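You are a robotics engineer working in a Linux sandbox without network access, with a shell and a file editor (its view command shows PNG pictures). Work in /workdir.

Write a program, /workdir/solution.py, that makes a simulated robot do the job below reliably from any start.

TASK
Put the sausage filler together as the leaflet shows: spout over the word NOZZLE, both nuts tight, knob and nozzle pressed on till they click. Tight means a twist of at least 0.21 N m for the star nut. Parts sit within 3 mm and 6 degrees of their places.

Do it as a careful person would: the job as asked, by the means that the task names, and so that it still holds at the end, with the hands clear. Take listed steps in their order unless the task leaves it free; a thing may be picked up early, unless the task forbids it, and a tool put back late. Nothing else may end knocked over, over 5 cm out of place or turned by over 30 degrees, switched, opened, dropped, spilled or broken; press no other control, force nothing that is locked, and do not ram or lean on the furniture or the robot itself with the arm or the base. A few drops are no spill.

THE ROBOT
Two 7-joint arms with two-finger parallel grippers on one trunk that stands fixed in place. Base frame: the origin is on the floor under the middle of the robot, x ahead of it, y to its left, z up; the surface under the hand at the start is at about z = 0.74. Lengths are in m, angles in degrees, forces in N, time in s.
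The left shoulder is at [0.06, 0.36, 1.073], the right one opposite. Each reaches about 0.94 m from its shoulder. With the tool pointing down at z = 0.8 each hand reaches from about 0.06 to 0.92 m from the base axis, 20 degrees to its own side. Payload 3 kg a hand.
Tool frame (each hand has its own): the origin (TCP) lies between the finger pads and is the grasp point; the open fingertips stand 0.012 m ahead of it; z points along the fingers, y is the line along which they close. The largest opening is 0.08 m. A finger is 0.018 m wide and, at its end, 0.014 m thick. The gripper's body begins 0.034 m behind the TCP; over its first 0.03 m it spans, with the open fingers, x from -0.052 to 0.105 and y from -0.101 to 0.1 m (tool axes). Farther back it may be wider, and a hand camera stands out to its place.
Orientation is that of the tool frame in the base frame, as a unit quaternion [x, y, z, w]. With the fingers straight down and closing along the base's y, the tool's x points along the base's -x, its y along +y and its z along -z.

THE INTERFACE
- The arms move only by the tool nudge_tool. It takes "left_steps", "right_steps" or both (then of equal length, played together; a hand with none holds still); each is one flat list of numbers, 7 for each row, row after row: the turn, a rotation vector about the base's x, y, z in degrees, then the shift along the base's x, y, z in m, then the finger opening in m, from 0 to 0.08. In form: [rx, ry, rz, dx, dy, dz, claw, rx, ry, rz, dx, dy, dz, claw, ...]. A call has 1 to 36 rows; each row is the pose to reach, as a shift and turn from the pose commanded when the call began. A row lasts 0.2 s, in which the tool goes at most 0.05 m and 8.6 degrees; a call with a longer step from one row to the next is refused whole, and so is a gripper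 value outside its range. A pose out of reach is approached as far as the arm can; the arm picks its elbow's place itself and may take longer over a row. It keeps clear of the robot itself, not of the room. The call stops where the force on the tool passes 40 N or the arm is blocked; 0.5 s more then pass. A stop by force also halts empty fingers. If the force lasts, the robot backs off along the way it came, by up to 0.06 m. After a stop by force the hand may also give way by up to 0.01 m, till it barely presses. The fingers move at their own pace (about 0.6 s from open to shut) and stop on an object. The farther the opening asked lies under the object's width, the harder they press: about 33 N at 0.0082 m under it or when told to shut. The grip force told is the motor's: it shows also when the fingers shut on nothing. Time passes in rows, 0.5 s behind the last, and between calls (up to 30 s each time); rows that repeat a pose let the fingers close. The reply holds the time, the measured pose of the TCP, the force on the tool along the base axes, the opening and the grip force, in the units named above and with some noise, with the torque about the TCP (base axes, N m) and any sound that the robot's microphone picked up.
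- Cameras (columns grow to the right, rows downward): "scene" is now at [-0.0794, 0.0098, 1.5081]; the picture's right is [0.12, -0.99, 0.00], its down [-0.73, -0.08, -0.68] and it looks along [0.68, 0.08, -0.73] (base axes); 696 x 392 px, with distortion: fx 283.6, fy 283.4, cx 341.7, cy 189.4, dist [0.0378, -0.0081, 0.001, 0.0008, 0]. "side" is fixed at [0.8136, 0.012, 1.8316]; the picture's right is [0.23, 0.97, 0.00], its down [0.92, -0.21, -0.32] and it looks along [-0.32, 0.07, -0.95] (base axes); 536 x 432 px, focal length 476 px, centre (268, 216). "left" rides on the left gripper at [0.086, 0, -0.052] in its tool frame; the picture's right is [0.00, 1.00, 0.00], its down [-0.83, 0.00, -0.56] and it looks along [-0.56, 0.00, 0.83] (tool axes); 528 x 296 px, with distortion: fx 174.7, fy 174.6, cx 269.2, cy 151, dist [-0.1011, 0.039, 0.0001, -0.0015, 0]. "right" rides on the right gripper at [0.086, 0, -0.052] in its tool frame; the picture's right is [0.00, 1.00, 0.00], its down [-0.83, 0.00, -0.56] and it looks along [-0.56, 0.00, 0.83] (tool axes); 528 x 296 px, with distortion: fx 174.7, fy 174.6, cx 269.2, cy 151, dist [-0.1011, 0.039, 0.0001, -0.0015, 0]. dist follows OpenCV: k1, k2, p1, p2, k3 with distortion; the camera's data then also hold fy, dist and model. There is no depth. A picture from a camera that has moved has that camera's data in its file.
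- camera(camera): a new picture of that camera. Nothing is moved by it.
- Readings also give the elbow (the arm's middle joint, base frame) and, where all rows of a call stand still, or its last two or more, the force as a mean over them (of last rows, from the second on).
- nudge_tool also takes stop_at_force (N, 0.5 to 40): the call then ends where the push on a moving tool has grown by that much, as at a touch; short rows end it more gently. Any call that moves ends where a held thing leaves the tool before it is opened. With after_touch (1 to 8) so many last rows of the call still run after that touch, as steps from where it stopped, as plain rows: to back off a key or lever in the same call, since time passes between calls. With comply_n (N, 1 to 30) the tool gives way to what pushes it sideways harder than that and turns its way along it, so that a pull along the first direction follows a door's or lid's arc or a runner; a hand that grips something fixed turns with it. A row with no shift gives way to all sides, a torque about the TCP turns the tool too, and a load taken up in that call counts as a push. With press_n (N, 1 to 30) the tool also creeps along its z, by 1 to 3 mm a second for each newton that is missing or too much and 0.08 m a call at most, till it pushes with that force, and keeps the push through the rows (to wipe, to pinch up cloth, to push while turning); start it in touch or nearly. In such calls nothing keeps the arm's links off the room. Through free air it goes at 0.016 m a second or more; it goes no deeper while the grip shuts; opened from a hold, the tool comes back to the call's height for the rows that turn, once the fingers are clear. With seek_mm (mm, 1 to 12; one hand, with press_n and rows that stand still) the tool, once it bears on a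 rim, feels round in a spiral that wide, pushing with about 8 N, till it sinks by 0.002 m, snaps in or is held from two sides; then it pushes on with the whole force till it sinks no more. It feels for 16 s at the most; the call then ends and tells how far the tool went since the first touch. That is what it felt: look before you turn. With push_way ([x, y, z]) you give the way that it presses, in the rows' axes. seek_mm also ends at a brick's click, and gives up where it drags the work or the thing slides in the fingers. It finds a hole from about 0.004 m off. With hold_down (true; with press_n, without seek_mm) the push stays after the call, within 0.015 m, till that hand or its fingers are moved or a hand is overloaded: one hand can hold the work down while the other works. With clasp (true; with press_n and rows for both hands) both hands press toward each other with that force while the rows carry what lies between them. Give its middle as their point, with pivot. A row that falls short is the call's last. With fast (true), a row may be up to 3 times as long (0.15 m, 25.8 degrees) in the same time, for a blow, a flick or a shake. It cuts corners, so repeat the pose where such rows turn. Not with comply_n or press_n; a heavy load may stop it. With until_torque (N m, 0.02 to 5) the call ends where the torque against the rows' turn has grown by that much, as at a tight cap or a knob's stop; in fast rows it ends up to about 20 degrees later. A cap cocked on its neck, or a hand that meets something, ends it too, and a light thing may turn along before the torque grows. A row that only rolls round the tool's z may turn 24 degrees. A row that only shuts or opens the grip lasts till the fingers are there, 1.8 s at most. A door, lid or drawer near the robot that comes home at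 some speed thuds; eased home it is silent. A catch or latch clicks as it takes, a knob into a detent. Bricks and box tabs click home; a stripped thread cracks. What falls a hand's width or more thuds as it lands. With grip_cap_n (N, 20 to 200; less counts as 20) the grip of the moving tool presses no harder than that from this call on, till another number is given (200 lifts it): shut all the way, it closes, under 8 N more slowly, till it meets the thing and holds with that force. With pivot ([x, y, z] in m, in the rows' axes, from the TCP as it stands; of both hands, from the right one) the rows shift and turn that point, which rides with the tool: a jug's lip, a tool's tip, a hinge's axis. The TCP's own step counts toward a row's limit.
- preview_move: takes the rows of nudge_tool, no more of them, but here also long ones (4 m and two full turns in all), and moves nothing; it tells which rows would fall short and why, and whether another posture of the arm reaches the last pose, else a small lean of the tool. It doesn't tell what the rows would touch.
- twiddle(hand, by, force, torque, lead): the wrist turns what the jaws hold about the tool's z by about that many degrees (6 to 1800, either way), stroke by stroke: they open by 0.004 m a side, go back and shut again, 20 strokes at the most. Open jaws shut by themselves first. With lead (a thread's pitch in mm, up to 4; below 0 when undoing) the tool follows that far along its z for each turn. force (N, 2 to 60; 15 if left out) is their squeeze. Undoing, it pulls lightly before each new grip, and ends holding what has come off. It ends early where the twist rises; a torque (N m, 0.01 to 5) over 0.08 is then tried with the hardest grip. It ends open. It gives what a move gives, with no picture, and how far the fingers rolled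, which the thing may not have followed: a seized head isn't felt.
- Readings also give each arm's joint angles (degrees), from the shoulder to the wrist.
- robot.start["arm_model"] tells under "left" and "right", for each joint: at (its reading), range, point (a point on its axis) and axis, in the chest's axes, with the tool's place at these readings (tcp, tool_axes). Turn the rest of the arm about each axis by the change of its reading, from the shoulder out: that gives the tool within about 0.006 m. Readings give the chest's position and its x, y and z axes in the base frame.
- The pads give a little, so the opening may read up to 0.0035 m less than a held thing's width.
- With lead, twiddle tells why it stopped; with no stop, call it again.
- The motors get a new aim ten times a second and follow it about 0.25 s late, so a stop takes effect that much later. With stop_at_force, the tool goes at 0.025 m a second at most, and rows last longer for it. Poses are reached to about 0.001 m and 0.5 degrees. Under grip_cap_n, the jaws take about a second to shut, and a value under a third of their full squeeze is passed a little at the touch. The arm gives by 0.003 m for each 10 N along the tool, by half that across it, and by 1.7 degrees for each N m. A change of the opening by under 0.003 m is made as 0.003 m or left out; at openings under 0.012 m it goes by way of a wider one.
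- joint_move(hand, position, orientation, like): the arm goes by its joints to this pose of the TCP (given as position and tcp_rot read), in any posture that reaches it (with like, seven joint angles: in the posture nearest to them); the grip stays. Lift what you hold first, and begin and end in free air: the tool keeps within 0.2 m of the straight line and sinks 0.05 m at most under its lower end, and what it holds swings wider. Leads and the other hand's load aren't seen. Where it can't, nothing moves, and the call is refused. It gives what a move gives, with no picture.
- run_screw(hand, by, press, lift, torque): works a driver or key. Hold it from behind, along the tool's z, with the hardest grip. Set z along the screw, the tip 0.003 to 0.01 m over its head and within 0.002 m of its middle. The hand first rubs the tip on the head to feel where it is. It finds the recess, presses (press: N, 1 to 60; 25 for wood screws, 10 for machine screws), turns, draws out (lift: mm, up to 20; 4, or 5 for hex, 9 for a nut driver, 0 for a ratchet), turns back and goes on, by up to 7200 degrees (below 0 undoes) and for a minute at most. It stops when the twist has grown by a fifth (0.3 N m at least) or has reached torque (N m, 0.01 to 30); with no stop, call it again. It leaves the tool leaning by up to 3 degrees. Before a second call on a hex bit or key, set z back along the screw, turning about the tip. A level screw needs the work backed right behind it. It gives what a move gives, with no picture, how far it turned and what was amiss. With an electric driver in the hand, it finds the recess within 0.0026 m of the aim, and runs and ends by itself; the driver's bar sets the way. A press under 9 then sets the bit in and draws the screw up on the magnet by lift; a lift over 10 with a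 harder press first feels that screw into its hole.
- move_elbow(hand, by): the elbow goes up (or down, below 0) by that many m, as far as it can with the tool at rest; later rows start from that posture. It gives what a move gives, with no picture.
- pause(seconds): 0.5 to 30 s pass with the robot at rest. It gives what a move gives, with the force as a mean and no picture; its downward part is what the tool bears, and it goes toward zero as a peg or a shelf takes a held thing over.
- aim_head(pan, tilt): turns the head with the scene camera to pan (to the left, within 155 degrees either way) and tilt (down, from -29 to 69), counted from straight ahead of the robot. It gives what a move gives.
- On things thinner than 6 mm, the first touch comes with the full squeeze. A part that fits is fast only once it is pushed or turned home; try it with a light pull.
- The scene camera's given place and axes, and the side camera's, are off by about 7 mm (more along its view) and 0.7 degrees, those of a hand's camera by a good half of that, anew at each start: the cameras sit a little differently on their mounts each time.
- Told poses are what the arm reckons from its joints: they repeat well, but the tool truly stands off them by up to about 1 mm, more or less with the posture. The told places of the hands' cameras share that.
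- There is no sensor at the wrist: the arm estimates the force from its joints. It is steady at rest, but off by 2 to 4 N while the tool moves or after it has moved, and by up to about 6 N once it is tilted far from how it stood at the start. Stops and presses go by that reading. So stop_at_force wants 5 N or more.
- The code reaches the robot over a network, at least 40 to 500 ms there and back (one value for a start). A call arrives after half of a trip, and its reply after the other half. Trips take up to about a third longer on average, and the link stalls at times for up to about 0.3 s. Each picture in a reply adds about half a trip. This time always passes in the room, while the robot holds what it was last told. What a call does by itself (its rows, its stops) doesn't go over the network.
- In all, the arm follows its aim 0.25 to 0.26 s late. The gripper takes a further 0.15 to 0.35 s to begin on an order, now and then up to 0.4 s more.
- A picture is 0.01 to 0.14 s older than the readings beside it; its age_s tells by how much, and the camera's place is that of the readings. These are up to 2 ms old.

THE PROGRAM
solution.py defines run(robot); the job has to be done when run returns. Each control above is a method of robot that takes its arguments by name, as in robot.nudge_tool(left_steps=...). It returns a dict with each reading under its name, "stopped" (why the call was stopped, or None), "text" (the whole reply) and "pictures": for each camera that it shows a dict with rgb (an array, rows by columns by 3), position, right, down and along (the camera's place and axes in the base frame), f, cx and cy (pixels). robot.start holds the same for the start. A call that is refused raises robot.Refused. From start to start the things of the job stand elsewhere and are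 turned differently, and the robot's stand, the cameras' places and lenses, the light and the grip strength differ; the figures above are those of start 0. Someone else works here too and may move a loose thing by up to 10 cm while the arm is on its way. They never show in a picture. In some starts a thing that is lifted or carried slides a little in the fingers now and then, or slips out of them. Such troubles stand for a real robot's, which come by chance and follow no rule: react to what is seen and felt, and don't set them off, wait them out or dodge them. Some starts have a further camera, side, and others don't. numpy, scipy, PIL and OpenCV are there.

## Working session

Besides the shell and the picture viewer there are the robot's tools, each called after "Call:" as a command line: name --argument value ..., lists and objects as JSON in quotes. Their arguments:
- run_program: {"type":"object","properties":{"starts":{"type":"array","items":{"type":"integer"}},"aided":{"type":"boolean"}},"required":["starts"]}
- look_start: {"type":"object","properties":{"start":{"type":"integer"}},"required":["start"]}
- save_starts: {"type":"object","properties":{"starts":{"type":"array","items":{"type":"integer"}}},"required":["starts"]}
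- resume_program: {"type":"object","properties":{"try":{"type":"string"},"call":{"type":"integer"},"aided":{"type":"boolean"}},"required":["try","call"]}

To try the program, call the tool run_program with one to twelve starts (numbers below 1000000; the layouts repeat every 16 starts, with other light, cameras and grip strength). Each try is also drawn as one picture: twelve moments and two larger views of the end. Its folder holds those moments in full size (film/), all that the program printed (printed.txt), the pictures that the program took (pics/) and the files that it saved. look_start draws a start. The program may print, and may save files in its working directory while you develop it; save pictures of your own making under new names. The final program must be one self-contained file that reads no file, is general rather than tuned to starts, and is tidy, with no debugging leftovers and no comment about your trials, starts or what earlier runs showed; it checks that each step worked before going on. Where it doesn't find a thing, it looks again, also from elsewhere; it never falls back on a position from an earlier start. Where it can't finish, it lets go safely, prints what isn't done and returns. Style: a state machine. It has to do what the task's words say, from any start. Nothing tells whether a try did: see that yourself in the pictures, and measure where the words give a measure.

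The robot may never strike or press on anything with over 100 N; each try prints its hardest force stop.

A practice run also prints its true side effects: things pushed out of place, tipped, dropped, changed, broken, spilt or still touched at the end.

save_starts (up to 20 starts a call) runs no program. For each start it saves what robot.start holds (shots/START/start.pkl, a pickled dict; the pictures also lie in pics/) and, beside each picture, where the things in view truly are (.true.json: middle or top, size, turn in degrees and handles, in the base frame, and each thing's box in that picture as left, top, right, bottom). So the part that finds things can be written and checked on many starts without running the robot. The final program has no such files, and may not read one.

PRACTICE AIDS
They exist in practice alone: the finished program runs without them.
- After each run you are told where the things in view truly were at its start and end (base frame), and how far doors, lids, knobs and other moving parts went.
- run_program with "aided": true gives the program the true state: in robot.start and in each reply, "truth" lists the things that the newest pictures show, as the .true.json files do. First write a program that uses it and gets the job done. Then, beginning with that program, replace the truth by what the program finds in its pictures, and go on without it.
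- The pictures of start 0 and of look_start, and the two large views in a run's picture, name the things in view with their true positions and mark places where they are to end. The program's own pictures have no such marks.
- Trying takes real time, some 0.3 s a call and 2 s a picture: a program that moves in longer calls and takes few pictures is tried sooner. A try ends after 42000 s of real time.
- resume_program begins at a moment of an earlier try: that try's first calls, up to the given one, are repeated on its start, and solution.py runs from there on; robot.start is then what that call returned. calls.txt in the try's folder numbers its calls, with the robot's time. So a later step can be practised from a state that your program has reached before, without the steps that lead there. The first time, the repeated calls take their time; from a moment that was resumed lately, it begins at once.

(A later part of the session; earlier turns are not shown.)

```bash
cd /workdir && cat src/60_job.py
```

```text
# ---------------------------------------------------------------- the job

HOME = 2 * MM
# The rods' pitch in mm, and the way from where a nut takes their thread down to the bar.
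PITCH, THREAD = 1.25, 7.6 * MM
NUT_GRIP, NUT_OPENING = 23 * MM, 47 * MM
STROKE = 108.0
PINCH_OPENING = 0.05
MOST_TWIST = 0.7
BRACE, DRAG = 29.0, 8.0
MOST_ROUNDS = 30
# Parts that can be lifted out of their seats without taking another along.
LOOSE_FITS = ("head", "ring", "barrel", "bar")


class State(Enum):
    SURVEY = auto()
    PLAN = auto()
    SEARCH = auto()
    SHOVE = auto()
    PICK = auto()
    SET_DOWN = auto()
    AIM = auto()
    INSERT = auto()
    CHECK = auto()
    PINCH = auto()
    PRESS = auto()
    SCREW = auto()
    RECOVER = auto()
    REVIEW = auto()
    GIVE_UP = auto()
    END = auto()


class Job(Worker):
    """The state machine. Each state is the method of its name and returns the next state."""

    def __init__(self, robot):
        super().__init__(robot)
        self.done = 0
        self.part = self.choice = self.shove_plan = self.helper = self.rotation = self.base_on_stand = None
        self.offered, self.trouble = False, None
        self.clicks, self.felt, self.thread = 0, NEVER, THREAD
        self.counts = Counter()

    def run(self):
        state = State.SURVEY
        while state is not State.END:
            try:
                state = getattr(self, state.name.lower())()
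            except Exception as trouble:
                print(f"{state.name.lower()}: {trouble}")
                state, self.trouble = State.RECOVER, trouble

    @property
    def step(self):
        return STEPS[min(self.done, len(STEPS) - 1)]

    def tally(self, *what):
        """Counts one more of these within the present step, and tells how many there have been."""
        self.counts[(self.done, *what)] += 1
        return self.counts[(self.done, *what)]

    # ------------------------------------------------------------ finding and choosing

    def survey(self):
        groups = self.sweep(self.glimpse_stand())
        self.scene = self.take_stock(groups, self.calibrate(groups))
        return State.PLAN

    def plan(self):
        if self.done == len(STEPS):
            return State.REVIEW
        if self.tally("rounds") > MOST_ROUNDS:
            return State.GIVE_UP
        if self.hand.wound:
            self.park(self.hand)
        scene, self.offered = self.scene, False
        parts = self.parts_in_order()
        if scene.stand.sure and parts[0].pose is not None and self.on_its_way(parts[0].pose):
            self.part, self.offered = parts[0], True
            return State.CHECK
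        for thing in [scene.stand, *parts]:
            if not thing.sure and (thing in (scene.stand, parts[0]) or self.tally("doubts", id(thing)) <= 4):
                self.part = thing
                return State.SEARCH
        if self.done == 0:
            for k, part in list(enumerate(parts))[1:]:
                if part.sure and self.counts[0, "settled", k] < 2:
                    self.tally("settled", k)
                    later = self.best_plan(scene.after(STEPS[:k], parts[:k]), STEPS[k], part)
                    state = None if later and later.room >= AMPLE else self.make_room(STEPS[k], part, later)
                    if state:
                        return state
                    self.tally("settled", k)
        self.part, self.choice = parts[0], self.best_plan(scene, self.step, parts[0])
        if self.choice:
            return State.PICK
        return self.make_room(self.step, parts[0]) or self.clear_away(parts[0]) or self.look_again(parts[0])

    def parts_in_order(self):
        """The loose parts, one for each step that is still to come."""
        left = sorted(self.scene.loose, key=lambda thing: 9.0 if thing.pose is None else thing.pose[1, 3] - self.on_its_way(thing.pose))
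        parts = []
        for step in STEPS[self.done:]:
            parts.append(next(thing for thing in left if thing.kind == step.kind and thing not in parts))
        return parts

    def best_plan(self, scene, step, part):
        """Straight into the seat where there is room for that, else by way of a better place on the board."""
        planner = Planner(scene, self.arms, part)
        direct = planner.plan(step, True)
        if direct and direct.cost < 20 and (direct.room >= AMPLE or self.counts[self.done, "moved", id(part)] >= 2):
            return direct
        return max(filter(None, (direct, planner.plan(step, False))), default=None,
                   key=lambda plan: (min(plan.room, AMPLE), -plan.cost + 8 * plan.direct))

    def make_room(self, step, part, later=None):
        """The state that brings an awkward part to a better place now, or None."""
        planner = Planner(self.scene, self.arms, part)
        self.part, self.choice = part, planner.plan(step, False)
        room = self.choice.room if self.choice else 0.0
        if part.kind == "nozzle" and room < AMPLE and self.tally("shoves") <= 8:
            self.shove_plan = planner.shove()
            if self.shove_plan:
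                return State.SHOVE
        return State.PICK if room > (later.room + MM if later else 0) else None

    def clear_away(self, part):
        """The state that moves the part's nearest neighbour out of the way, or None."""
        near = [thing for thing in self.scene.loose if thing is not part and thing.sure and flat(thing.middle - part.middle) < 0.14]
        for thing in sorted(near, key=lambda thing: flat(thing.middle - part.middle)):
            self.part, self.choice = thing, Planner(self.scene, self.arms, thing).plan(None, False)
            if self.choice:
                return State.PICK
        return None

    def look_again(self, part):
        """For a part that seems to offer no hold: it may lie a little otherwise than was thought."""
        self.part, part.sure = part, False
        return State.SEARCH if self.tally("no hold") <= 3 else State.GIVE_UP

    def search(self):
        """Looks for the part where it was, then all over the place; takes the best find if none is clear."""
        part, scene, finds = self.part, self.scene, []
        if part is scene.stand:
            return State.PLAN if self.refind_stand() or self.tally("lost stand") < 3 else State.GIVE_UP
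        for widely in (False, True, True):
            if widely:
                self.look_everywhere(part, [place for _, place in finds[1:] if place is not None])
            finds.append((self.look_closely(part), part.pose))
            if finds[-1][0] > 1.5 * SEEN:
                break
        score, part.pose = max(finds, key=lambda found: found[0])
        part.sure = score > SEEN
        if not part.sure:
            part.pose = scene.stand.pose
            scene.drop(part)
        return State.PLAN if part.sure or self.tally("lost", id(part)) < 3 else State.GIVE_UP

    # ------------------------------------------------------------ handling loose parts

    def come_over(self, arm, grasp, opening):
        """Brings the hand to just over its pose on the part, looking on the way; False if things have changed."""
        part, views = self.part, []
        for height in (None, HOVER, 0.025):
            tool = part.pose @ grasp
            if height is None:
                self.travel(arm, raised(tool, max(self.scene.loose_top() + 0.03 - tool[2, 3], 0.1)), opening)
            else:
                self.go(arm, raised(tool, height), step=0.02)
            views.append(arm.look())
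            if height is None:
                doubts = sum(not thing.sure for thing in self.scene.loose)
                self.notice_changes(views[0], part)
                if sum(not thing.sure for thing in self.scene.loose) > doubts and self.tally("changes") <= 2:
                    return False
                if part.kind == "head" and abs(spout_turn(part.pose, views, self.scene.others(part))) > 20 and self.tally("turned") <= 2:
                    part.sure = False
                    return False
            if not self.follow(part, views[-2:], 0.15 if height == 0.025 else 0.28, self.counts[self.done, "eluded", id(part)] < 3):
                self.tally("eluded", id(part))
                return False
        self.counts[self.done, "eluded", id(part)] = 0
        return True

    def shove(self):
        """Pushes the lying part along: by an end with the shut fingers, or bearing on it with an open one."""
        _, arm, tool, opening, shift = self.shove_plan
        part = self.part
        behind = inverse(part.pose) @ tool
        if not self.come_over(arm, behind, opening):
            return State.PLAN
        tool, part.sure = part.pose @ behind, False
        self.edge_to(arm, raised(tool, 0.02))
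        touched = self.feel(arm, raised(tool, -5 * MM if opening else 0), step=2.5 * MM)
        if arm.position[2] < tool[2, 3] + 3 * MM:
            start = arm.pose
            if opening:
                arm.play([start] * 6 + arm.path([shifted(start, shift)], 3 * MM), press_n=DRAG, push_way=[0.0, 0.0, -1.0])
            else:
                self.feel(arm, raised(shifted(start, shift), touched * MM), 6, 4 * MM)
            part.pose = shifted(part.pose, (arm.position - start[:3, 3] - unit(shift) * RUN_UP) * (1, 1, 0))
            self.go(arm, shifted(arm.pose, EZ * 6 * MM if opening else -unit(shift) * 4 * MM), step=3 * MM)
        self.go(arm, raised(arm.pose, HOVER), step=0.015)
        self.counts[self.done, "settled", len(STEPS) - 1] = 0
        return State.SEARCH

    def pick(self):
        arm, grasp, part = self.choice.arm, self.choice.grasp, self.part
        part.failed.append((arm, part.pose @ grasp.pose))
        if not self.come_over(arm, grasp.pose, min(grasp.width + PLAY, OPEN)):
            part.failed.pop()
            return State.PLAN
        tool = part.pose @ grasp.pose
        self.edge_to(arm, raised(tool, 0.025))
        touched = self.feel(arm, tool, step=2.5 * MM)
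        if touched and arm.position[2] > tool[2, 3] + 2 * MM:
            touched = self.feel(arm, tool)
        if touched:
            if arm.position[2] > tool[2, 3] + 2 * MM:
                raise Setback(f"the fingers met something on their way to the {part.kind}")
            self.go(arm, raised(arm.pose, MM))
        arm.grip(0.0)
        if arm.opening > grasp.width + 6 * MM:
            arm.grip(0.0)
        if not 0.4 * grasp.width < arm.opening < grasp.width + 6 * MM:
            raise Setback(f"the fingers didn't shut on the {part.kind}")
        self.load = load = Load(arm, part, held_by(grasp._replace(pose=inverse(part.pose) @ arm.pose)))
        stuck = self.feel(arm, raised(arm.pose, LOW), 11, 5 * MM)
        if stuck or self.see_load(arm.look()) < SEEN:
            self.land(load.source)
            raise Setback(f"the {part.kind} doesn't come up")
        return State.AIM if self.choice.direct else State.SET_DOWN

    def set_down(self):
        """Sets the held part on a free place, else back where it was, else on whatever is under it."""
        load, arm = self.load, self.load.arm
        planner = Planner(self.scene, self.arms, load.part)
        spots = planner.spots()
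        self.tally("moved", id(load.part))
        load.landings += 1
        tool = planner.put_down(arm, load.held, load.width, spots)[1] if load.landings == 1 else None
        if tool is not None:
            for waypoint in (planner.untipped(arm, tool, load.held), raised(tool, LOW)):
                if waypoint is not None:
                    self.travel(arm, waypoint)
            for last in (False, True):
                self.see_load(arm.look())
                better = planner.put_down(arm, load.held, load.width, spots)[1]
                if better is not None and turn_between(better, tool) < 20 and flat(better[:3, 3] - tool[:3, 3]) < 0.03:
                    tool = better
                if not last:
                    self.go(arm, raised(tool, 0.015), step=0.015)
            load.part.failed = load.part.failed[:-1] if not self.choice.direct else load.part.failed
        elif load.landings <= 2:
            tool = load.source
            self.travel(arm, raised(tool, 0.03))
        else:
            tool = raised(arm.pose, self.scene.table_top - arm.position[2])
        self.land(tool)
        return State.PLAN

    def land(self, tool):
        """Lowers the held part till it bears on something, about at this pose of the hand, and lets it go."""
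        arm, part = self.load.arm, self.load.part
        self.feel(arm, raised(tool, -8 * MM), 6, 2 * MM)
        self.go(arm, raised(arm.pose, 0.7 * MM))
        part.sure = False
        self.let_go()

    # ------------------------------------------------------------ fitting

    def tool_for(self, out):
        """The tool's pose that has the held part this far out of its seat."""
        seat = self.scene.seat(self.step)
        return aligned(self.step.kind, shifted(seat, seat[:3, 2] * out), self.load.held, self.rotation)

    def way_left(self, place):
        """How far a part at this place still has to go in."""
        return (inverse(self.scene.seat(self.step)) @ place)[2, 3]

    def on_its_way(self, place):
        """Whether a part at this place sits in its seat or squarely on the way into it."""
        step, off = self.step, inverse(self.scene.seat(self.step)) @ place
        return bool(flat(off[:3, 3]) < (0.015 if step.kind == "plunger" else 6 * MM) and -6 * MM < off[2, 3] < step.clear + 2 * MM
                    and angle(off[:3, 2], EZ) < (14 if step.kind == "bar" else 10) and (step.kind != "head" or abs(heading(off[:3, 0])) < 12))

    def see_seat(self, views):
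        """Refines the held part from the newest view, and its seat from all the views since the stand last moved."""
        scene = self.scene
        self.see_load(views[-1])
        before, base = scene.stand.pose, scene.base(self.step)
        base.pose = before @ self.base_on_stand
        shown = self.track_stand(views[-1:], False)
        if len(views) == 1 and not shown:
            raise Setback("the stand isn't where it was")
        if shown and flat(scene.stand.pose[:3, 3] - before[:3, 3]) > 4 * MM:
            del views[:-1]
        self.track_stand(views, False)
        scene.stand.sure = True
        if base is not scene.stand:
            base.pose = fit(base.shape, base.pose, views, leeway([0.3 * MM, 0.3 * MM, 0.05 * MM], [0.05, 0.05, 0.7]),
                            scene.others(base), (2, 1.5, 1.2))

    def aim(self):
        """Carries the part to just short of its seat, looking at both first from beside and then on the way down."""
        step, load, arm = self.step, self.load, self.load.arm
        planner = Planner(self.scene, self.arms, load.part)
        tool = planner.seating(arm, step, load.held)[1]
        if tool is None or self.tally("aims") % 4 == 0:
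            return State.SET_DOWN
        self.rotation = tool[:3, :3]
        self.base_on_stand = inverse(self.scene.stand.pose) @ self.scene.base(step).pose
< truncated lines 315-381 >
... went in."""
        step, load, arm = self.step, self.load, self.load.arm
        entered = max(step.mouth - 2.5 * MM, step.short + 3 * MM)
        self.feel(arm, self.tool_for(step.short - 4 * MM))
        if self.way_left(load.pose) > entered:
            arm.push(8, way, seek_mm=4)
            self.mind_load()
            arm.relax(way)
            self.see_load(arm.look())
        left = self.way_left(load.pose)
        if step.short + 2 * MM < left < entered and not step.push:
            self.feel(arm, shifted(arm.pose, way * (left - step.short + 4 * MM)))
        return left < entered and (step.kind != "bar" or self.lies_level())

    def lies_level(self):
        """Whether the held bar is still level. It turns in the fingers if its far hole misses the rod."""
        self.see_load(self.load.arm.look())
        return self.load.part.tilt < 4

    def hop_in(self, way):
        """The same for the long plunger, which would tip in the fingers if it were rubbed on the rim."""
        step, load, arm = self.step, self.load, self.load.arm
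        for aside in [np.zeros(3)] + [level(degrees) * 1.7 * MM for degrees in (0, 180, 60, 240, 120, 300)]:
            self.edge_to(arm, shifted(self.tool_for(step.mouth + 3 * MM), aside))
            self.feel(arm, shifted(self.tool_for(step.mouth - 0.012), aside))
            if self.way_left(load.pose) > step.mouth - 6 * MM:
                arm.push(step.push, way, 1.0)
                self.mind_load()
                arm.relax(way)
            if self.way_left(load.pose) < step.mouth - 6 * MM:
                return True
            self.go(arm, raised(arm.pose, 5 * MM))
            self.see_load(arm.look())
        return False

    def push_home(self, arm, force, way, left):
        """Presses on till the part clicks or goes no farther."""
        start, clicks = arm.position, self.rig.clicks
        for _ in range(10):
            before = arm.position
            arm.push(force, way, 2.0 if left > 0.02 else 1.0)
            self.mind_load()
            if self.rig.clicks > clicks or (arm.position - before) @ way < 0.7 * MM or (arm.position - start) @ way > left + 5 * MM:
                break
        arm.relax(way)

    def locate(self, step, part, views):
        """The part's place on its way into its seat, or where the hand left it, and how well it shows there."""
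        seat, others = self.scene.seat(step), self.scene.others(part)
        shape = SHAPES["rod"] if part.kind == "plunger" else part.shape

        def shown(place):
            """Bright steel is known by its edges alone; of the plunger's rod, the more that stands out, the more it counts."""
            if part.kind == "plunger":
                bare, seated = (sum(len(outline_in(view, shape, t, others, 240)[0]) + 1 for view in views) for t in (place, seat))
                return SEEN + (0.8 * agreement(shape, place, views, others) - SEEN) * bare / seated
            if part.kind == "barrel":
                return 0.47 * agreement(shape, place, views, others)
            return merit(part.kind, place, views, others, 0.5)

        spins = range(0, 72, 9) if step.kind == "nut" else [0]
        guesses = [spun(shifted(seat, seat[:3, 2] * out), spin) for out in np.arange(0, step.clear + MM, 2 * MM) for spin in spins]
        prior = leeway([MM, MM, 2 * MM], [2, 2, 4], seat[:3, :3])
        places = [fit(shape, guess, views, prior, others, (3, 2, 1.5, 1.2)) for guess in (max(guesses, key=shown), part.pose)]
        in_line, left_there = ((place, shown(place)) for place in places)
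        return left_there if left_there[1] > 1.15 * in_line[1] else in_line

    def check(self):
        """Sees where the part came to rest: in its seat, on its way in, or elsewhere."""
        step, part, scene = self.step, self.part, self.scene
        views = [self.hand.look()]
        self.unbrace()
        views += self.views_of(apply(scene.seat(step), part.shape.cloud), part, 2)
        if not self.track_stand(views):
            return State.PLAN
        place, score = self.locate(step, part, views)
        part.sure = score > SEEN
        if part.sure:
            part.pose, part.fell = place, False
        elif not part.fell:
            scene.drop(part)
        if not (part.sure and self.on_its_way(place)):
            return State.PLAN
        if step.kind == "nut":
            return State.SCREW
        seat = scene.seat(step)
        off = inverse(seat) @ place
        left = min(off[2, 3], self.felt)
        if step.kind in ("knob", "nozzle"):
            home = self.rig.clicks > self.clicks and left < 2 * HOME
        else:
            home = left < (4 * HOME if step.kind == "ring" else HOME) and angle(off[:3, 2], EZ) < 4
        if not home:
            if self.tally("presses") % 4:
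                return State.PRESS
            if left > 3 * MM or angle(off[:3, 2], EZ) > 6:
                self.choice = step.kind in LOOSE_FITS and self.best_plan(scene, step, part)
                self.offered, self.felt = False, NEVER
                return State.PICK if self.choice else State.GIVE_UP
        part.pose = spun(seat @ pose(off[:3, 3] * (1, 1, 0) * (step.base == "stand")), heading(off[:3, 0]))
        unsettled = self.done < 4 and self.counts[self.done, "setbacks"] + self.counts[self.done, "aims"] > 1
        return State.PINCH if step.kind == "head" or unsettled and self.tally("pinches") <= 2 else self.advance()

    def pinch(self):
        """Brings the spout right over the word by shutting the fingers on it, which turns the head in its seat."""
        scene, first = self.scene, self.step.kind == "head"
        head = self.part if first else scene.fitted[1]
        straight = pose(head.pose[:3, 3], scene.stand.pose[:3, :3])
        planner = Planner(scene, self.arms, head)
        ways = [(planner.strain(arm, tool, PINCH_OPENING) + 2 * (arm is not self.hand) + abs(tilt) / 15, arm, tool)
                for arm in self.arms for yaw, tilt in ((0, 0), (0, 12), (180, 0), (180, 12), (0, -45))
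                for tool in [straight @ at_mm(-49, 0, 21.5, attitude(yaw, tilt))]]
        cost, arm, tool = min(ways, key=lambda way: way[0])
        if cost == NEVER:
            return first and self.clear_away(head) or self.advance()
        self.travel(arm, raised(tool, 0.04), PINCH_OPENING)
        self.edge_to(arm, raised(tool, 0.025))
        self.edge_to(arm, tool)
        arm.grip(0.0)
        width = arm.opening
        arm.grip(PINCH_OPENING)
        self.go(arm, raised(tool, 0.045), step=0.015)
        if 0.012 < width < 0.023:
            head.pose = straight
        elif first:
            head.sure = False
            return State.PLAN
        return self.advance()

    def advance(self):
        self.scene.loose.remove(self.part)
        self.scene.fitted.append(self.part)
        self.done, self.clicks, self.felt, self.thread = self.done + 1, self.rig.clicks, NEVER, THREAD
        self.scene.struck_at = self.scene.board_top
        return State.PLAN

    def press(self):
        """Presses the part home with the fingertips."""
        step, scene = self.step, self.scene
        bearing = Planner(scene, self.arms, self.part).bearing(step)
        if bearing is None:
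            return State.CHECK
        arm, tool, opening = bearing
        way = -scene.seat(step)[:3, 2]
        self.travel(arm, shifted(tool, -way * 0.015), opening)
        if step.kind == "nozzle":
            self.brace()
        if self.feel(arm, shifted(tool, way * 0.01)):
            self.push_home(arm, min(step.push + 6, 30), way, self.way_left(self.part.pose))
            if step.kind != "nozzle":
                self.felt = self.way_left(shifted(self.part.pose, arm.position - tool[:3, 3]))
        self.go(arm, shifted(arm.pose, -way * 0.015), raised(shifted(arm.pose, -way * 0.015), 0.04), step=0.01)
        return State.CHECK

    # ------------------------------------------------------------ the nuts

    def twiddle(self, arm, degrees):
        """Turns the nut lightly and keeps count of the way that it has left."""
        reply = self.rig.call("twiddle", hand=arm.side, by=float(degrees), lead=PITCH)
        self.thread = 0.0 if reply["stopped"] else self.thread - degrees / 360 * PITCH * MM
        arm.claw = arm.opening

    def see_nut(self, arm, nut):
        """How far the nut's foot stands over the bar, and how the nut is turned on the stand."""
        scene, view = self.scene, arm.look()
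        others = scene.others(nut)
        guess = search(nut.shape, [spun(nut.pose, spin) for spin in range(0, 72, 6)], [view],
                       lattice((MM, MM), (MM, MM), (3 * MM, 0.5 * MM)), others)[0]
        nut.pose = fit(nut.shape, guess, [view], leeway([0.4 * MM, 0.4 * MM, 2 * MM], [0.3, 0.3, 5]), others, (2, 1.5, 1.2))
        if merit("nut", nut.pose, [view], others) < 0.7 * SEEN or not self.track_stand([view], False):
            raise Setback("the nut doesn't show on its rod")
        return self.way_left(nut.pose), heading((inverse(scene.stand.pose) @ nut.pose)[:3, 0])

    def stroke_start(self, arm, nut):
        """The pose on the nut from which a stroke keeps the fingers away from the plunger's rod."""
        return pose(nut.pose[:3, 3] + EZ * NUT_GRIP, self.scene.stand.pose[:3, :3] @ attitude(STROKE / 2 - 90 * arm.sign))

    def reach_round(self, nut):
        """Brings the open fingers round the nut; gives the arm."""
        arm = min(self.arms, key=lambda arm: arm.awkwardness(self.stroke_start(arm, nut)) + (arm is not self.hand))
        self.travel(arm, raised(self.stroke_start(arm, nut), 0.04), NUT_OPENING)
        self.see_nut(arm, nut)
        self.edge_to(arm, raised(self.stroke_start(arm, nut), 0.02))
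        self.edge_to(arm, self.stroke_start(arm, nut))
        return arm

    def run_down(self, nut):
        """Screws the nut down to just over the bar. The count of its turns tells that more finely than a picture does."""
        arm = self.reach_round(nut)
        for _ in range(8):
            seen = self.see_nut(arm, nut)[0]
            if abs(seen - self.thread) > 2.5 * MM:
                self.thread = seen
            if self.thread < 1.2 * MM:
                return self.go(arm, raised(arm.pose, 0.04), step=0.015)
            self.go(arm, self.stroke_start(arm, nut), claw=NUT_OPENING)
            self.twiddle(arm, min((self.thread / MM - 0.9) / PITCH * 360, 720))
            nut.pose = pose([*nut.pose[:2, 3], arm.position[2] - NUT_GRIP], nut.pose[:3, :3])
        raise Setback("the nut doesn't run down")

    def tighten(self, nut):
        """Gives the nut two strokes with the hardest grip, as long as it follows them; tells whether it turned at all."""
        arm = self.reach_round(nut)
        spin, strokes = self.see_nut(arm, nut)[1], 0
        while strokes < 2:
            start, before = self.stroke_start(arm, nut), spin
            self.go(arm, start, within=0.5 * MM, claw=NUT_OPENING)
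            arm.grip(0.0)
            stopped = arm.move(raised(spun(start, STROKE), -PITCH * MM * STROKE / 360), spin=6, until_torque=MOST_TWIST)
            arm.grip(NUT_OPENING)
            left, spin = self.see_nut(arm, nut)
            if stopped or abs(wrap(spin - before, PERIOD["nut"])) < 10:
                if left > 3 * MM:
                    raise Setback("the nut jams over the bar")
                break
            strokes += 1
        self.go(arm, raised(arm.pose, 0.04), step=0.015)
        return strokes > 0

    def screw(self):
        """The first nut stops short of the bar, which it would tilt; then both are tightened by turns till neither gives."""
        self.run_down(self.part)
        nuts = [thing for thing in self.scene.fitted if thing.kind == "nut"] + [self.part]
        if len(nuts) == 1:
            return self.advance()
        firm = 0
        for nut in nuts * 9:
            firm = 0 if self.tighten(nut) else firm + 1
            if firm == 2:
                return self.advance()
        return State.GIVE_UP

    # ------------------------------------------------------------ trouble and the end

    def recover(self):
        if self.tally("setbacks") > 12:
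            return State.GIVE_UP
        if self.scene is None:
            return State.SURVEY
        if self.load and not self.come_out():
            return State.SET_DOWN
        self.come_clear()
        if self.offered or self.part and self.part.fell and flat(self.part.pose[:3, 3] - self.scene.seat(self.step)[:3, 3]) < 0.04:
            return State.CHECK
        if self.part in self.scene.loose and not isinstance(self.trouble, OutOfReach):
            self.part.sure = False
        return State.PLAN

    def come_out(self):
        """Lets the held part go if it is through its seat's mouth, and tells so; else draws it back into free air."""
        self.mind_load()
        load = self.load
        if self.offered and self.on_its_way(load.pose) and self.way_left(load.pose) < self.step.mouth - 3 * MM:
            self.let_go(-load.arm.pose[:3, 2])
            return True
        way = self.scene.seat(self.step)[:3, 2] if self.offered else EZ
        self.offered = False
        self.feel(load.arm, shifted(load.arm.pose, way * 0.025), 15, 5 * MM)
        self.unbrace()
        return False

    def come_clear(self):
        """Lifts the empty hand that is at work, opening it first if it is shut on something."""
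        arm = self.hand
        if arm.opening > arm.claw + 3 * MM and not isinstance(self.trouble, Slip):
            arm.grip(arm.opening + 0.012)
        if arm.position[2] < self.scene.rods_cleared + 0.06:
            self.feel(arm, raised(arm.pose, 0.045), 15, 5 * MM)
        self.unbrace()

    def review(self):
        """With the hands clear, sees that the parts on the outside are still in their seats."""
        scene = self.scene
        views = self.views_of(np.vstack([apply(thing.pose, thing.shape.cloud) for thing in scene.fitted[-5:]]), None, 3)
        self.track_stand(views)
        amiss = []
        for step, part in list(zip(STEPS, scene.fitted[1:]))[-4:]:
            place, score = self.locate(step, part, views)
            if score < 0.7 * SEEN or np.linalg.norm(place[:3, 3] - scene.seat(step)[:3, 3]) > 4 * MM:
                amiss.append(step.name)
        for arm in self.arms:
            self.park(arm)
        print("Not seen in place: " + ", ".join(amiss) + "." if amiss else "The sausage filler is put together.")
        return State.END

    def give_up(self):
        print("Not done: " + ", ".join(step.name for step in STEPS[self.done:]) + ".")
        for _ in range(4 if self.scene else 0):
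            try:
                if self.load and not self.come_out():
                    self.set_down()
                self.come_clear()
                for arm in self.arms:
                    self.park(arm)
                break
            except Exception as trouble:
                print(f"give_up: {trouble}")
        return State.END


def run(robot):
    Job(robot).run()
```

```bash
cd /workdir && sed -n 312,384p src/60_job.py
```

```text
            return State.SET_DOWN
        self.rotation = tool[:3, :3]
        self.base_on_stand = inverse(self.scene.stand.pose) @ self.scene.base(step).pose
        over = self.tool_for(step.clear + 0.015)
        lane, watch = [raised(over, 0.05)] * 2 if step.kind == "nozzle" else planner.lookout(arm, over, load.held)
        if not self.helper:
            self.travel(arm, lane)
        if not arm.at(watch, 0.02) and step.kind != "nozzle":
            self.go(arm, watch, step=0.012)
        views = [arm.look()]
        self.see_seat(views)
        if step.kind == "nozzle":
            self.brace()
            self.edge_to(arm, watch)
            views.append(arm.look())
            self.see_seat(views)
        else:
            self.go(arm, raised(self.tool_for(step.clear + 0.015), watch[2, 3] - over[2, 3]), step=5 * MM, stop_at_force=10)
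        for out in (step.clear + 0.01, step.clear + 4 * MM):
            self.edge_to(arm, self.tool_for(out))
            views.append(arm.look())
            self.see_seat(views)
        return State.INSERT

    def brace(self):
        """Has the free hand hold the filler down by its knob, so that it doesn't slide off."""
        if not self.helper:
            busy = self.hand
            knob = next(thing for thing in self.scene.fitted if thing.kind == "knob")
            bearing = Planner(self.scene, [self.other(busy)], knob, [busy]).bearing(STEPS[-2])
            if bearing:
                self.helper, tool, opening = bearing
                self.travel(self.helper, raised(tool, 0.02), opening, [busy])
                self.feel(self.helper, raised(tool, -5 * MM))
                self.helper.push(BRACE, -EZ, hold_down=True)

    def unbrace(self):
        if self.helper:
            helper, self.helper = self.helper, None
            helper.relax(-EZ)
            self.go(helper, raised(helper.pose, 0.04), step=0.015)
            self.park(helper, [self.other(helper)])

    def insert(self):
        step, load, arm = self.step, self.load, self.load.arm
        way = -self.scene.seat(step)[:3, 2]
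        self.edge_to(arm, self.tool_for(step.clear + 3 * MM))
        if step.clear > step.mouth:
            self.feel(arm, self.tool_for(step.mouth + 3 * MM), step=3 * MM)
        self.offered, self.felt, self.thread = True, NEVER, THREAD
        load.part.failed = []
        if not (self.hop_in(way) if step.kind == "plunger" else self.seek_in(way)):
            self.go(arm, shifted(arm.pose, -way * (step.clear + 0.015 - self.way_left(load.pose))), step=5 * MM)
            self.offered = False
            return State.AIM
        if step.push:
            self.push_home(arm, step.push, way, self.way_left(load.pose))
        if self.helper:
            self.helper.relax(-EZ)
        if step.kind == "nut":
            self.twiddle(arm, 360)
        elif step.push:
            self.see_load(arm.look())
        if step.kind == "ring":
            self.go(arm, raised(arm.pose, MM))
        self.let_go(-arm.pose[:3, 2])
        return State.CHECK

    def seek_in(self, way):
        """Takes the part through the seat's mouth, feeling round for it if need be; tells whether it went in."""
        step, load, arm = self.step, self.load, self.load.arm
        entered = max(step.mouth - 2.5 * MM, step.short + 3 * MM)
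        self.feel(arm, self.tool_for(step.short - 4 * MM))
```

```bash
cd /workdir && cat src/50_worker.py
```

```text
# ---------------------------------------------------------------- moving and looking

SEEN = 0.16
TOUCH = 7.0
# For the left hand, mirrored for the right: the spot looked at (from the stand), yaw, tilt, distance and opening.
SURVEY_VIEWS = [((-0.04, 0.34), 0, 20, 0.33, 0.08), ((0.02, 0.36), 45, 15, 0.33, 0.05), ((-0.08, 0.28), -70, 15, 0.33, 0.02),
                ((0.02, 0.08), -50, 20, 0.33, 0.065), ((-0.12, 0.08), 0, 25, 0.31, 0.035), ((0.0, 0.12), 0, 0, 0.37, 0.08)]


class Setback(Exception):
    """Something went other than planned, so that the hands have to come clear and look again."""


class OutOfReach(Setback):
    """The hand met nothing, but can't get to where it was sent."""


class Slip(Setback):
    """The hand has lost its part."""


class Load:
    """A part in a hand: its pose in the tool's frame and the opening at which it is held."""

    def __init__(self, arm, part, held):
        self.arm, self.part, self.held, self.width = arm, part, held, arm.opening
        self.source, self.slips = arm.pose, arm.rig.slips
        self.best, self.landings = 1.0, 0
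        part.held = True

    @property
    def pose(self):
        return self.arm.pose @ self.held

    @property
    def lost(self):
        return self.arm.opening < 0.4 * self.width or self.arm.rig.slips > self.slips


class Worker:
    """Moves the arms through the scene and keeps the scene up to date from what they see."""

    def __init__(self, robot):
        self.rig = Rig(robot)
        self.arms = self.rig.arms
        self.hand = self.arms[0]
        self.scene = self.load = None

    # ------------------------------------------------------------ moving

    def other(self, arm):
        return self.arms[arm is self.arms[0]]

    def mind_load(self):
        if self.load and self.load.lost:
            part = self.load.part
            part.pose = self.load.pose
            part.held, self.load = False, None
            self.scene.drop(part)
            raise Slip(f"the {part.kind} slipped out of the fingers")

    def go(self, arm, *targets, within=3 * MM, **options):
        """Moves through free air."""
        stopped = arm.move(*targets, **options)
        self.mind_load()
        if not stopped and not arm.at(targets[-1], within) and np.linalg.norm(arm.position - targets[-1][:3, 3]) < 0.02:
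            stopped = arm.move(targets[-1], **options)
            self.mind_load()
        if stopped:
            if self.scene:
                self.scene.stand.sure = False
                self.scene.struck_at = np.clip(arm.position[2], self.scene.struck_at, self.scene.rods_cleared)
            raise Setback(f"the {arm.side} hand met something")
        if not arm.at(targets[-1], 8 * MM):
            raise OutOfReach(f"the {arm.side} hand can't reach that far")

    def edge_to(self, arm, target):
        """Moves exactly to the target among things, slowly enough to stop at a touch."""
        self.go(arm, target, within=0.3 * MM, step=5 * MM, spin=3, stop_at_force=10)

    def feel(self, arm, target, force=TOUCH, step=1.5 * MM):
        """Creeps toward the target; tells whether something stopped the hand."""
        stopped = arm.move(target, step=step, spin=2, stop_at_force=force)
        self.mind_load()
        return bool(stopped)

    def travel(self, arm, goal, claw=None, busy=()):
        """Goes to the goal over everything in the scene, with the other arm out of the way unless it is busy."""
        if not busy:
            self.park(self.other(arm))
            self.hand = arm
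        self.cross(arm, goal, claw, busy)

    def cross(self, arm, goal, claw=None, busy=()):
        load = self.load if self.load and self.load.arm is arm else None
        arm.claw = arm.claw if claw is None else claw
        if self.scene is None:
            route = [raised(arm.pose, max(1.05 - arm.position[2], 0)), goal, goal]
        else:
            planner = Planner(self.scene, self.arms, load and load.part, busy)
            route = planner.route(arm, goal, [load_box(load.part, load.held)] if load else [])
        if route is None:
            raise OutOfReach(f"the {arm.side} hand has no free way")
        if self.scene and arm.jams(route[:-1]):
            self.swing_over(arm, route[-2])
        else:
            self.go(arm, *route[:-1], step=0.025 if load else 0.04)
        if route[-2][2, 3] > goal[2, 3] + 0.1 * MM:
            self.go(arm, goal, step=0.015)

    def swing_over(self, arm, goal):
        """Gets to a goal that needs another posture of the arm, changing to it high over everything."""
        def overhead(tool):
            tools = [raised(tool, max(self.scene.rods_cleared + rise - tool[2, 3], 0)) for rise in (0.2, 0.15, 0.1)]
            return next((high for high in tools if arm.slack(high) > 0.01), tools[-1])

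        stopped = arm.move(overhead(arm.pose), step=0.025)
        self.mind_load()
        if stopped or arm.position[2] < self.scene.rods_cleared or arm.swing(overhead(goal)):
            raise OutOfReach(f"the {arm.side} arm can't change its posture")
        self.go(arm, goal, step=0.025)

    def park(self, arm, busy=()):
        aside = pose(PARKED * (1, arm.sign, 1), attitude())
        if not arm.at(aside, 0.02):
            try:
                self.cross(arm, aside, busy=busy)
            except OutOfReach:
                if busy or self.scene is None:
                    raise
                self.swing_over(arm, aside)
            if arm.wound or arm.joints[1] < 0:
                arm.swing(arm.pose)

    def let_go(self, way=EZ):
        """Opens the hand and draws it back along the way."""
        arm, part = self.load.arm, self.load.part
        opening, part.pose = self.load.width + PLAY * 0.7, self.load.pose
        part.held, self.load = False, None
        arm.grip(opening)
        if self.feel(arm, shifted(arm.pose, way * 0.045), 12, 5 * MM):
            raise Setback(f"the {arm.side} hand caught on something")

    # ------------------------------------------------------------ looking over the whole place

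    def glimpse_stand(self):
        """Roughly where the stand is, by the head's camera."""
        views = [View(self.rig.robot.start["pictures"][camera]) for camera in ("scene", "left", "right")]
        for arm in self.arms:
            self.park(arm)
        for pan in (0, 25, -25):
            self.rig.call("aim_head", pan=pan, tilt=48)
            views.append(View(self.rig.call("camera", camera="scene")["pictures"]["scene"]))
            score, stand = rough_stand(views, BOARD_TOP)
            if score > 0.3:
                return stand
        raise Setback("the stand is nowhere to be seen")

    def sweep(self, stand):
        """Views of the whole board, a group for each arm."""
        groups = []
        for arm in self.arms:
            groups.append([])
            self.park(self.other(arm))
            for (x, y), yaw, tilt, distance, opening in SURVEY_VIEWS:
                tool = looking_at(stand[:3, 3] + [x, y * arm.sign, 0.022], attitude(yaw * arm.sign, tilt), distance)
                if self.scene is None:
                    self.go(arm, arm.within_reach(tool), claw=opening)
                else:
                    self.cross(arm, arm.within_reach(raised(tool, 0.03)), OPEN)
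                groups[-1].append(arm.look())
        return groups

    def calibrate(self, groups):
        """Learns how the hands' cameras sit and what they make of grey; gives the stand's pose."""
        mounts = [rough_mount(views[:3]) for views in groups]
        for mount, views in zip(mounts, groups):
            for view in views:
                view.remount(mount)
        near = [view for views in groups for view in views[3:5]]
        stand = rough_stand(near, BOARD_TOP)[1]
        stand = search(SHAPES["stand"], [spun(stand, yaw) for yaw in range(-4, 5, 2)], near,
                       lattice((8 * MM, MM), (8 * MM, MM), (0, 1)))[0]
        mounts, stand = calibrate(groups, mounts, stand)
        if agreement(SHAPES["stand"], stand, near) < SURE:
            raise Setback("the stand doesn't show clearly")
        band = lattice((0.085, 0.005), (0.12, 0.005), (0, 1))
        band = apply(stand, band[np.max(np.abs(band[:, :2]) - SHAPES["stand"].high[:2], 1) > 0.01])
        for arm, mount in zip(self.arms, mounts):
            arm.mount = mount
        self.balance(groups, band)
        return facing_the_word(near, stand)

    def balance(self, groups, points):
        """Takes the colour at these points of the board for each camera's grey."""
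        for arm, views in zip(self.arms, groups):
            arm.grey = views[0].grey + np.median(np.vstack([view.tones(points[view.sees(points)]) for view in views]), 0)
            for view in views:
                view.grey = arm.grey.astype(np.float32)

    def take_stock(self, groups, stand):
        """Builds the scene from the survey's views."""
        views = groups[0] + groups[1]
        board = find_board(views, stand)
        board = spun(board, 180) if board[0, 0] < 0 else board
        self.balance(groups, apply(board, lattice((0.14, 0.02), (0.4, 0.02), (0, 1))))
        scene = Scene(board, find_leaflet(groups[0][3:] + groups[1][3:], board), stand)
        mosaic = Mosaic(views, *scene.bounds)
        for kind in [*list(LOOKS)[1:], "nut"]:
            place, score = find(kind, mosaic, scene, scene.others())
            thing = Thing(kind, scene.grounded(kind, place) if score > SEEN else None)
            thing.sure = score > SURE and thing.tilt < 25
            if kind == "holder":
                scene.fixtures += [thing] * bool(score > SEEN)
            else:
                scene.loose.append(thing)
            if f"{kind} rests" in SHAPES and thing.pose is not None and place[2, 3] > scene.board_top + 4 * MM:
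                axes = place if kind == "bar" else board
                scene.fixtures.append(Thing(f"{kind} rests", pose([*place[:2, 3], scene.board_top], axes[:3, :3])))
        return scene

    # ------------------------------------------------------------ looking at one thing

    def views_of(self, points, part, count):
        """New views of these points of the part, from different sides."""
        views, points = [], points[::len(points) // 40 + 1]
        for arm, tool in Planner(self.scene, self.arms).viewpoints(points, self.scene.others(part), count):
            try:
                self.travel(arm, tool, OPEN)
            except OutOfReach:
                continue
            views.append(arm.look())
        return views

    def look_closely(self, part):
        """Looks for a loose part round where it was last seen; tells how well it showed."""
        scene, score = self.scene, 0.0
        for _ in range(0 if part.pose is None else 2):
            height = scene.board_top + 0.02 if part.fell else min(part.middle[2], part.pose[2, 3] + 0.01)
            centre, spread = np.r_[np.clip(part.middle[:2], *scene.bounds), height], 0.06 if part.fell else 0.01
            views = self.views_of(centre + lattice((spread, spread), (spread, spread), (0, 1)), part, 3 + part.fell)
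            if not views:
                break
            others = scene.others(part)
            found = [settle(part.kind, part.pose, views, others)]
            if found[0][1] < SURE:
                mosaic = Mosaic(views, *np.clip([centre[:2] - 0.16, centre[:2] + 0.16], *scene.bounds))
                found.append(find(part.kind, mosaic, scene, others))
            if part.fell and max(score for _, score in found) < SURE:
                found += [settle(part.kind, guess, views, others) for guess in perched(part, centre, views[:3], scene)]
            place, score = max(found, key=lambda candidate: candidate[1])
            if score < SEEN:
                break
            fell, part.fell, part.pose = part.fell, False, scene.grounded(part.kind, place)
            part.pose = robot_side_up(part)
            if flat(part.middle - centre) < 0.04 and not fell:
                break
        return score

    def look_everywhere(self, part, mistaken):
        """Takes the likeliest place on the whole board for the part's, other than the mistaken ones."""
        groups = self.sweep(self.scene.stand.pose)
        views = groups[0] + groups[1]
        self.track_stand(views)
        part.fell = False
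        part.pose = find(part.kind, Mosaic(views, *self.scene.bounds), self.scene,
                         self.scene.others(part) + [(part.shape, place) for place in mistaken])[0]

    def follow(self, part, views, least, wary):
        """Refines a loose part's place; tells whether the newest view still shows it there, at least so well.

        If wary, it must not show clearly better anywhere near either.
        """
        others = self.scene.others(part)
        prior = leeway([3 * MM, 3 * MM, 0.02 * MM], [0.02, 0.02, 5]) if part.square else leeway([3 * MM, 3 * MM, 0.7 * MM], 4)
        place = fit(part.shape, part.pose, views, prior, others)
        nearby = search(part.shape, [part.pose], views[-1:], lattice((0.02, 0.001), (0.02, 0.001), (0, 1)), others)[0]
        score, rival = (agreement(part.shape, t, views[-1:], others) for t in (place, fit(part.shape, nearby, views[-1:], prior, others)))
        part.sure = score > (max(least, 0.8 * rival) if wary else 0.6 * least)
        if part.sure:
            part.pose = place
        return part.sure

    def notice_changes(self, view, part):
        """Doubts the other loose parts that this view should show clearly and doesn't."""
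        for thing in self.scene.loose:
            if thing is not part and thing.sure and flat(thing.middle - part.middle) < 0.25:
                others = self.scene.others(thing)
                if view.sees(apply(thing.pose, thing.shape.cloud), others).mean() > 0.8:
                    place = fit(thing.shape, thing.pose, [view], leeway([2 * MM, 2 * MM, MM], [0.1, 0.1, 3]), others, most=120)
                    thing.sure = merit(thing.kind, place, [view], others) > 0.6 * SEEN

    def track_stand(self, views, all_round=True):
        """Refines the place of the stand with all that is on it; tells whether the views show it there.

        Views from only one side don't tell its turn finely, so that is kept unless the stand has slid.
        """
        scene = self.scene
        filler = Assembly([(thing.shape, thing.pose) for thing in scene.fitted])
        others = scene.others(*scene.fitted)
        slid = search(filler, [spun(scene.stand.pose, yaw) for yaw in range(-9, 10, 3)], views,
                      lattice((0.022, 0.002), (0.022, 0.002), (0, 1)), others, 50)[0]
        place, slid = (fit(filler, guess, views, leeway([3 * MM, 3 * MM, 0.3 * MM], [0.02, 0.02, degrees]), others)
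                       for guess, degrees in ((scene.stand.pose, 2 if all_round else 0.1), (slid, 2)))
        score, rival = (agreement(filler, t, views, others) for t in (place, slid))
        if rival > 1.1 * score:
            place, score = slid, rival
        scene.stand.sure = score > 0.3
        if scene.stand.sure:
            scene.move_stand(place)
        return scene.stand.sure

    def refind_stand(self):
        """Looks for the stand afresh, taking it to be turned by less than a right angle."""
        scene = self.scene
        groups = self.sweep(scene.stand.pose)
        near = groups[0][3:] + groups[1][3:]
        score, place = rough_stand(near, scene.board_top)
        if score > 0.1:
            scene.move_stand(max(place, spun(place, 180), key=lambda t: t[:3, 0] @ scene.stand.pose[:3, 0]))
        return self.track_stand(near)

    def see_load(self, view):
        """Refines how the held part sits in the hand, where it may have slid or turned between the pads."""
        load, axes = self.load, view.tool[:3, :3]
        shape, others = load.part.shape, self.scene.others(load.part)
        expected = view.tool @ load.held
        pads = inverse(load.held)[:3, 3]

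        def fitted(guess, degrees):
            place = fit(shape, guess, [view], leeway([2 * MM, MM, MM], degrees, axes), others, pivot=pads)
            return agreement(shape, place, [view], others), place

        score, place = fitted(expected, [0.5, 1, 3])
        if score < 0.9 * load.best:
            guesses = [turned(expected, turn(axes[:, 1], tilt), view.tool[:3, 3]) for tilt in range(-30, 31, 3)]
            shifts = lattice((9 * MM, MM), (0, 1), (12 * MM, MM)) @ axes.T
            slid = max((fitted(guess, [1, 3, 3]) for guess in search(shape, guesses, [view], shifts, others)[:4]),
                       key=lambda found: found[0])
            if slid[0] > 1.1 * score:
                score, place = slid
        load.best = max(load.best, score) if load.best < 1 else score
        load.held, load.part.pose, view.carried = inverse(view.tool) @ place, place, [(shape, place)]
        return score
```

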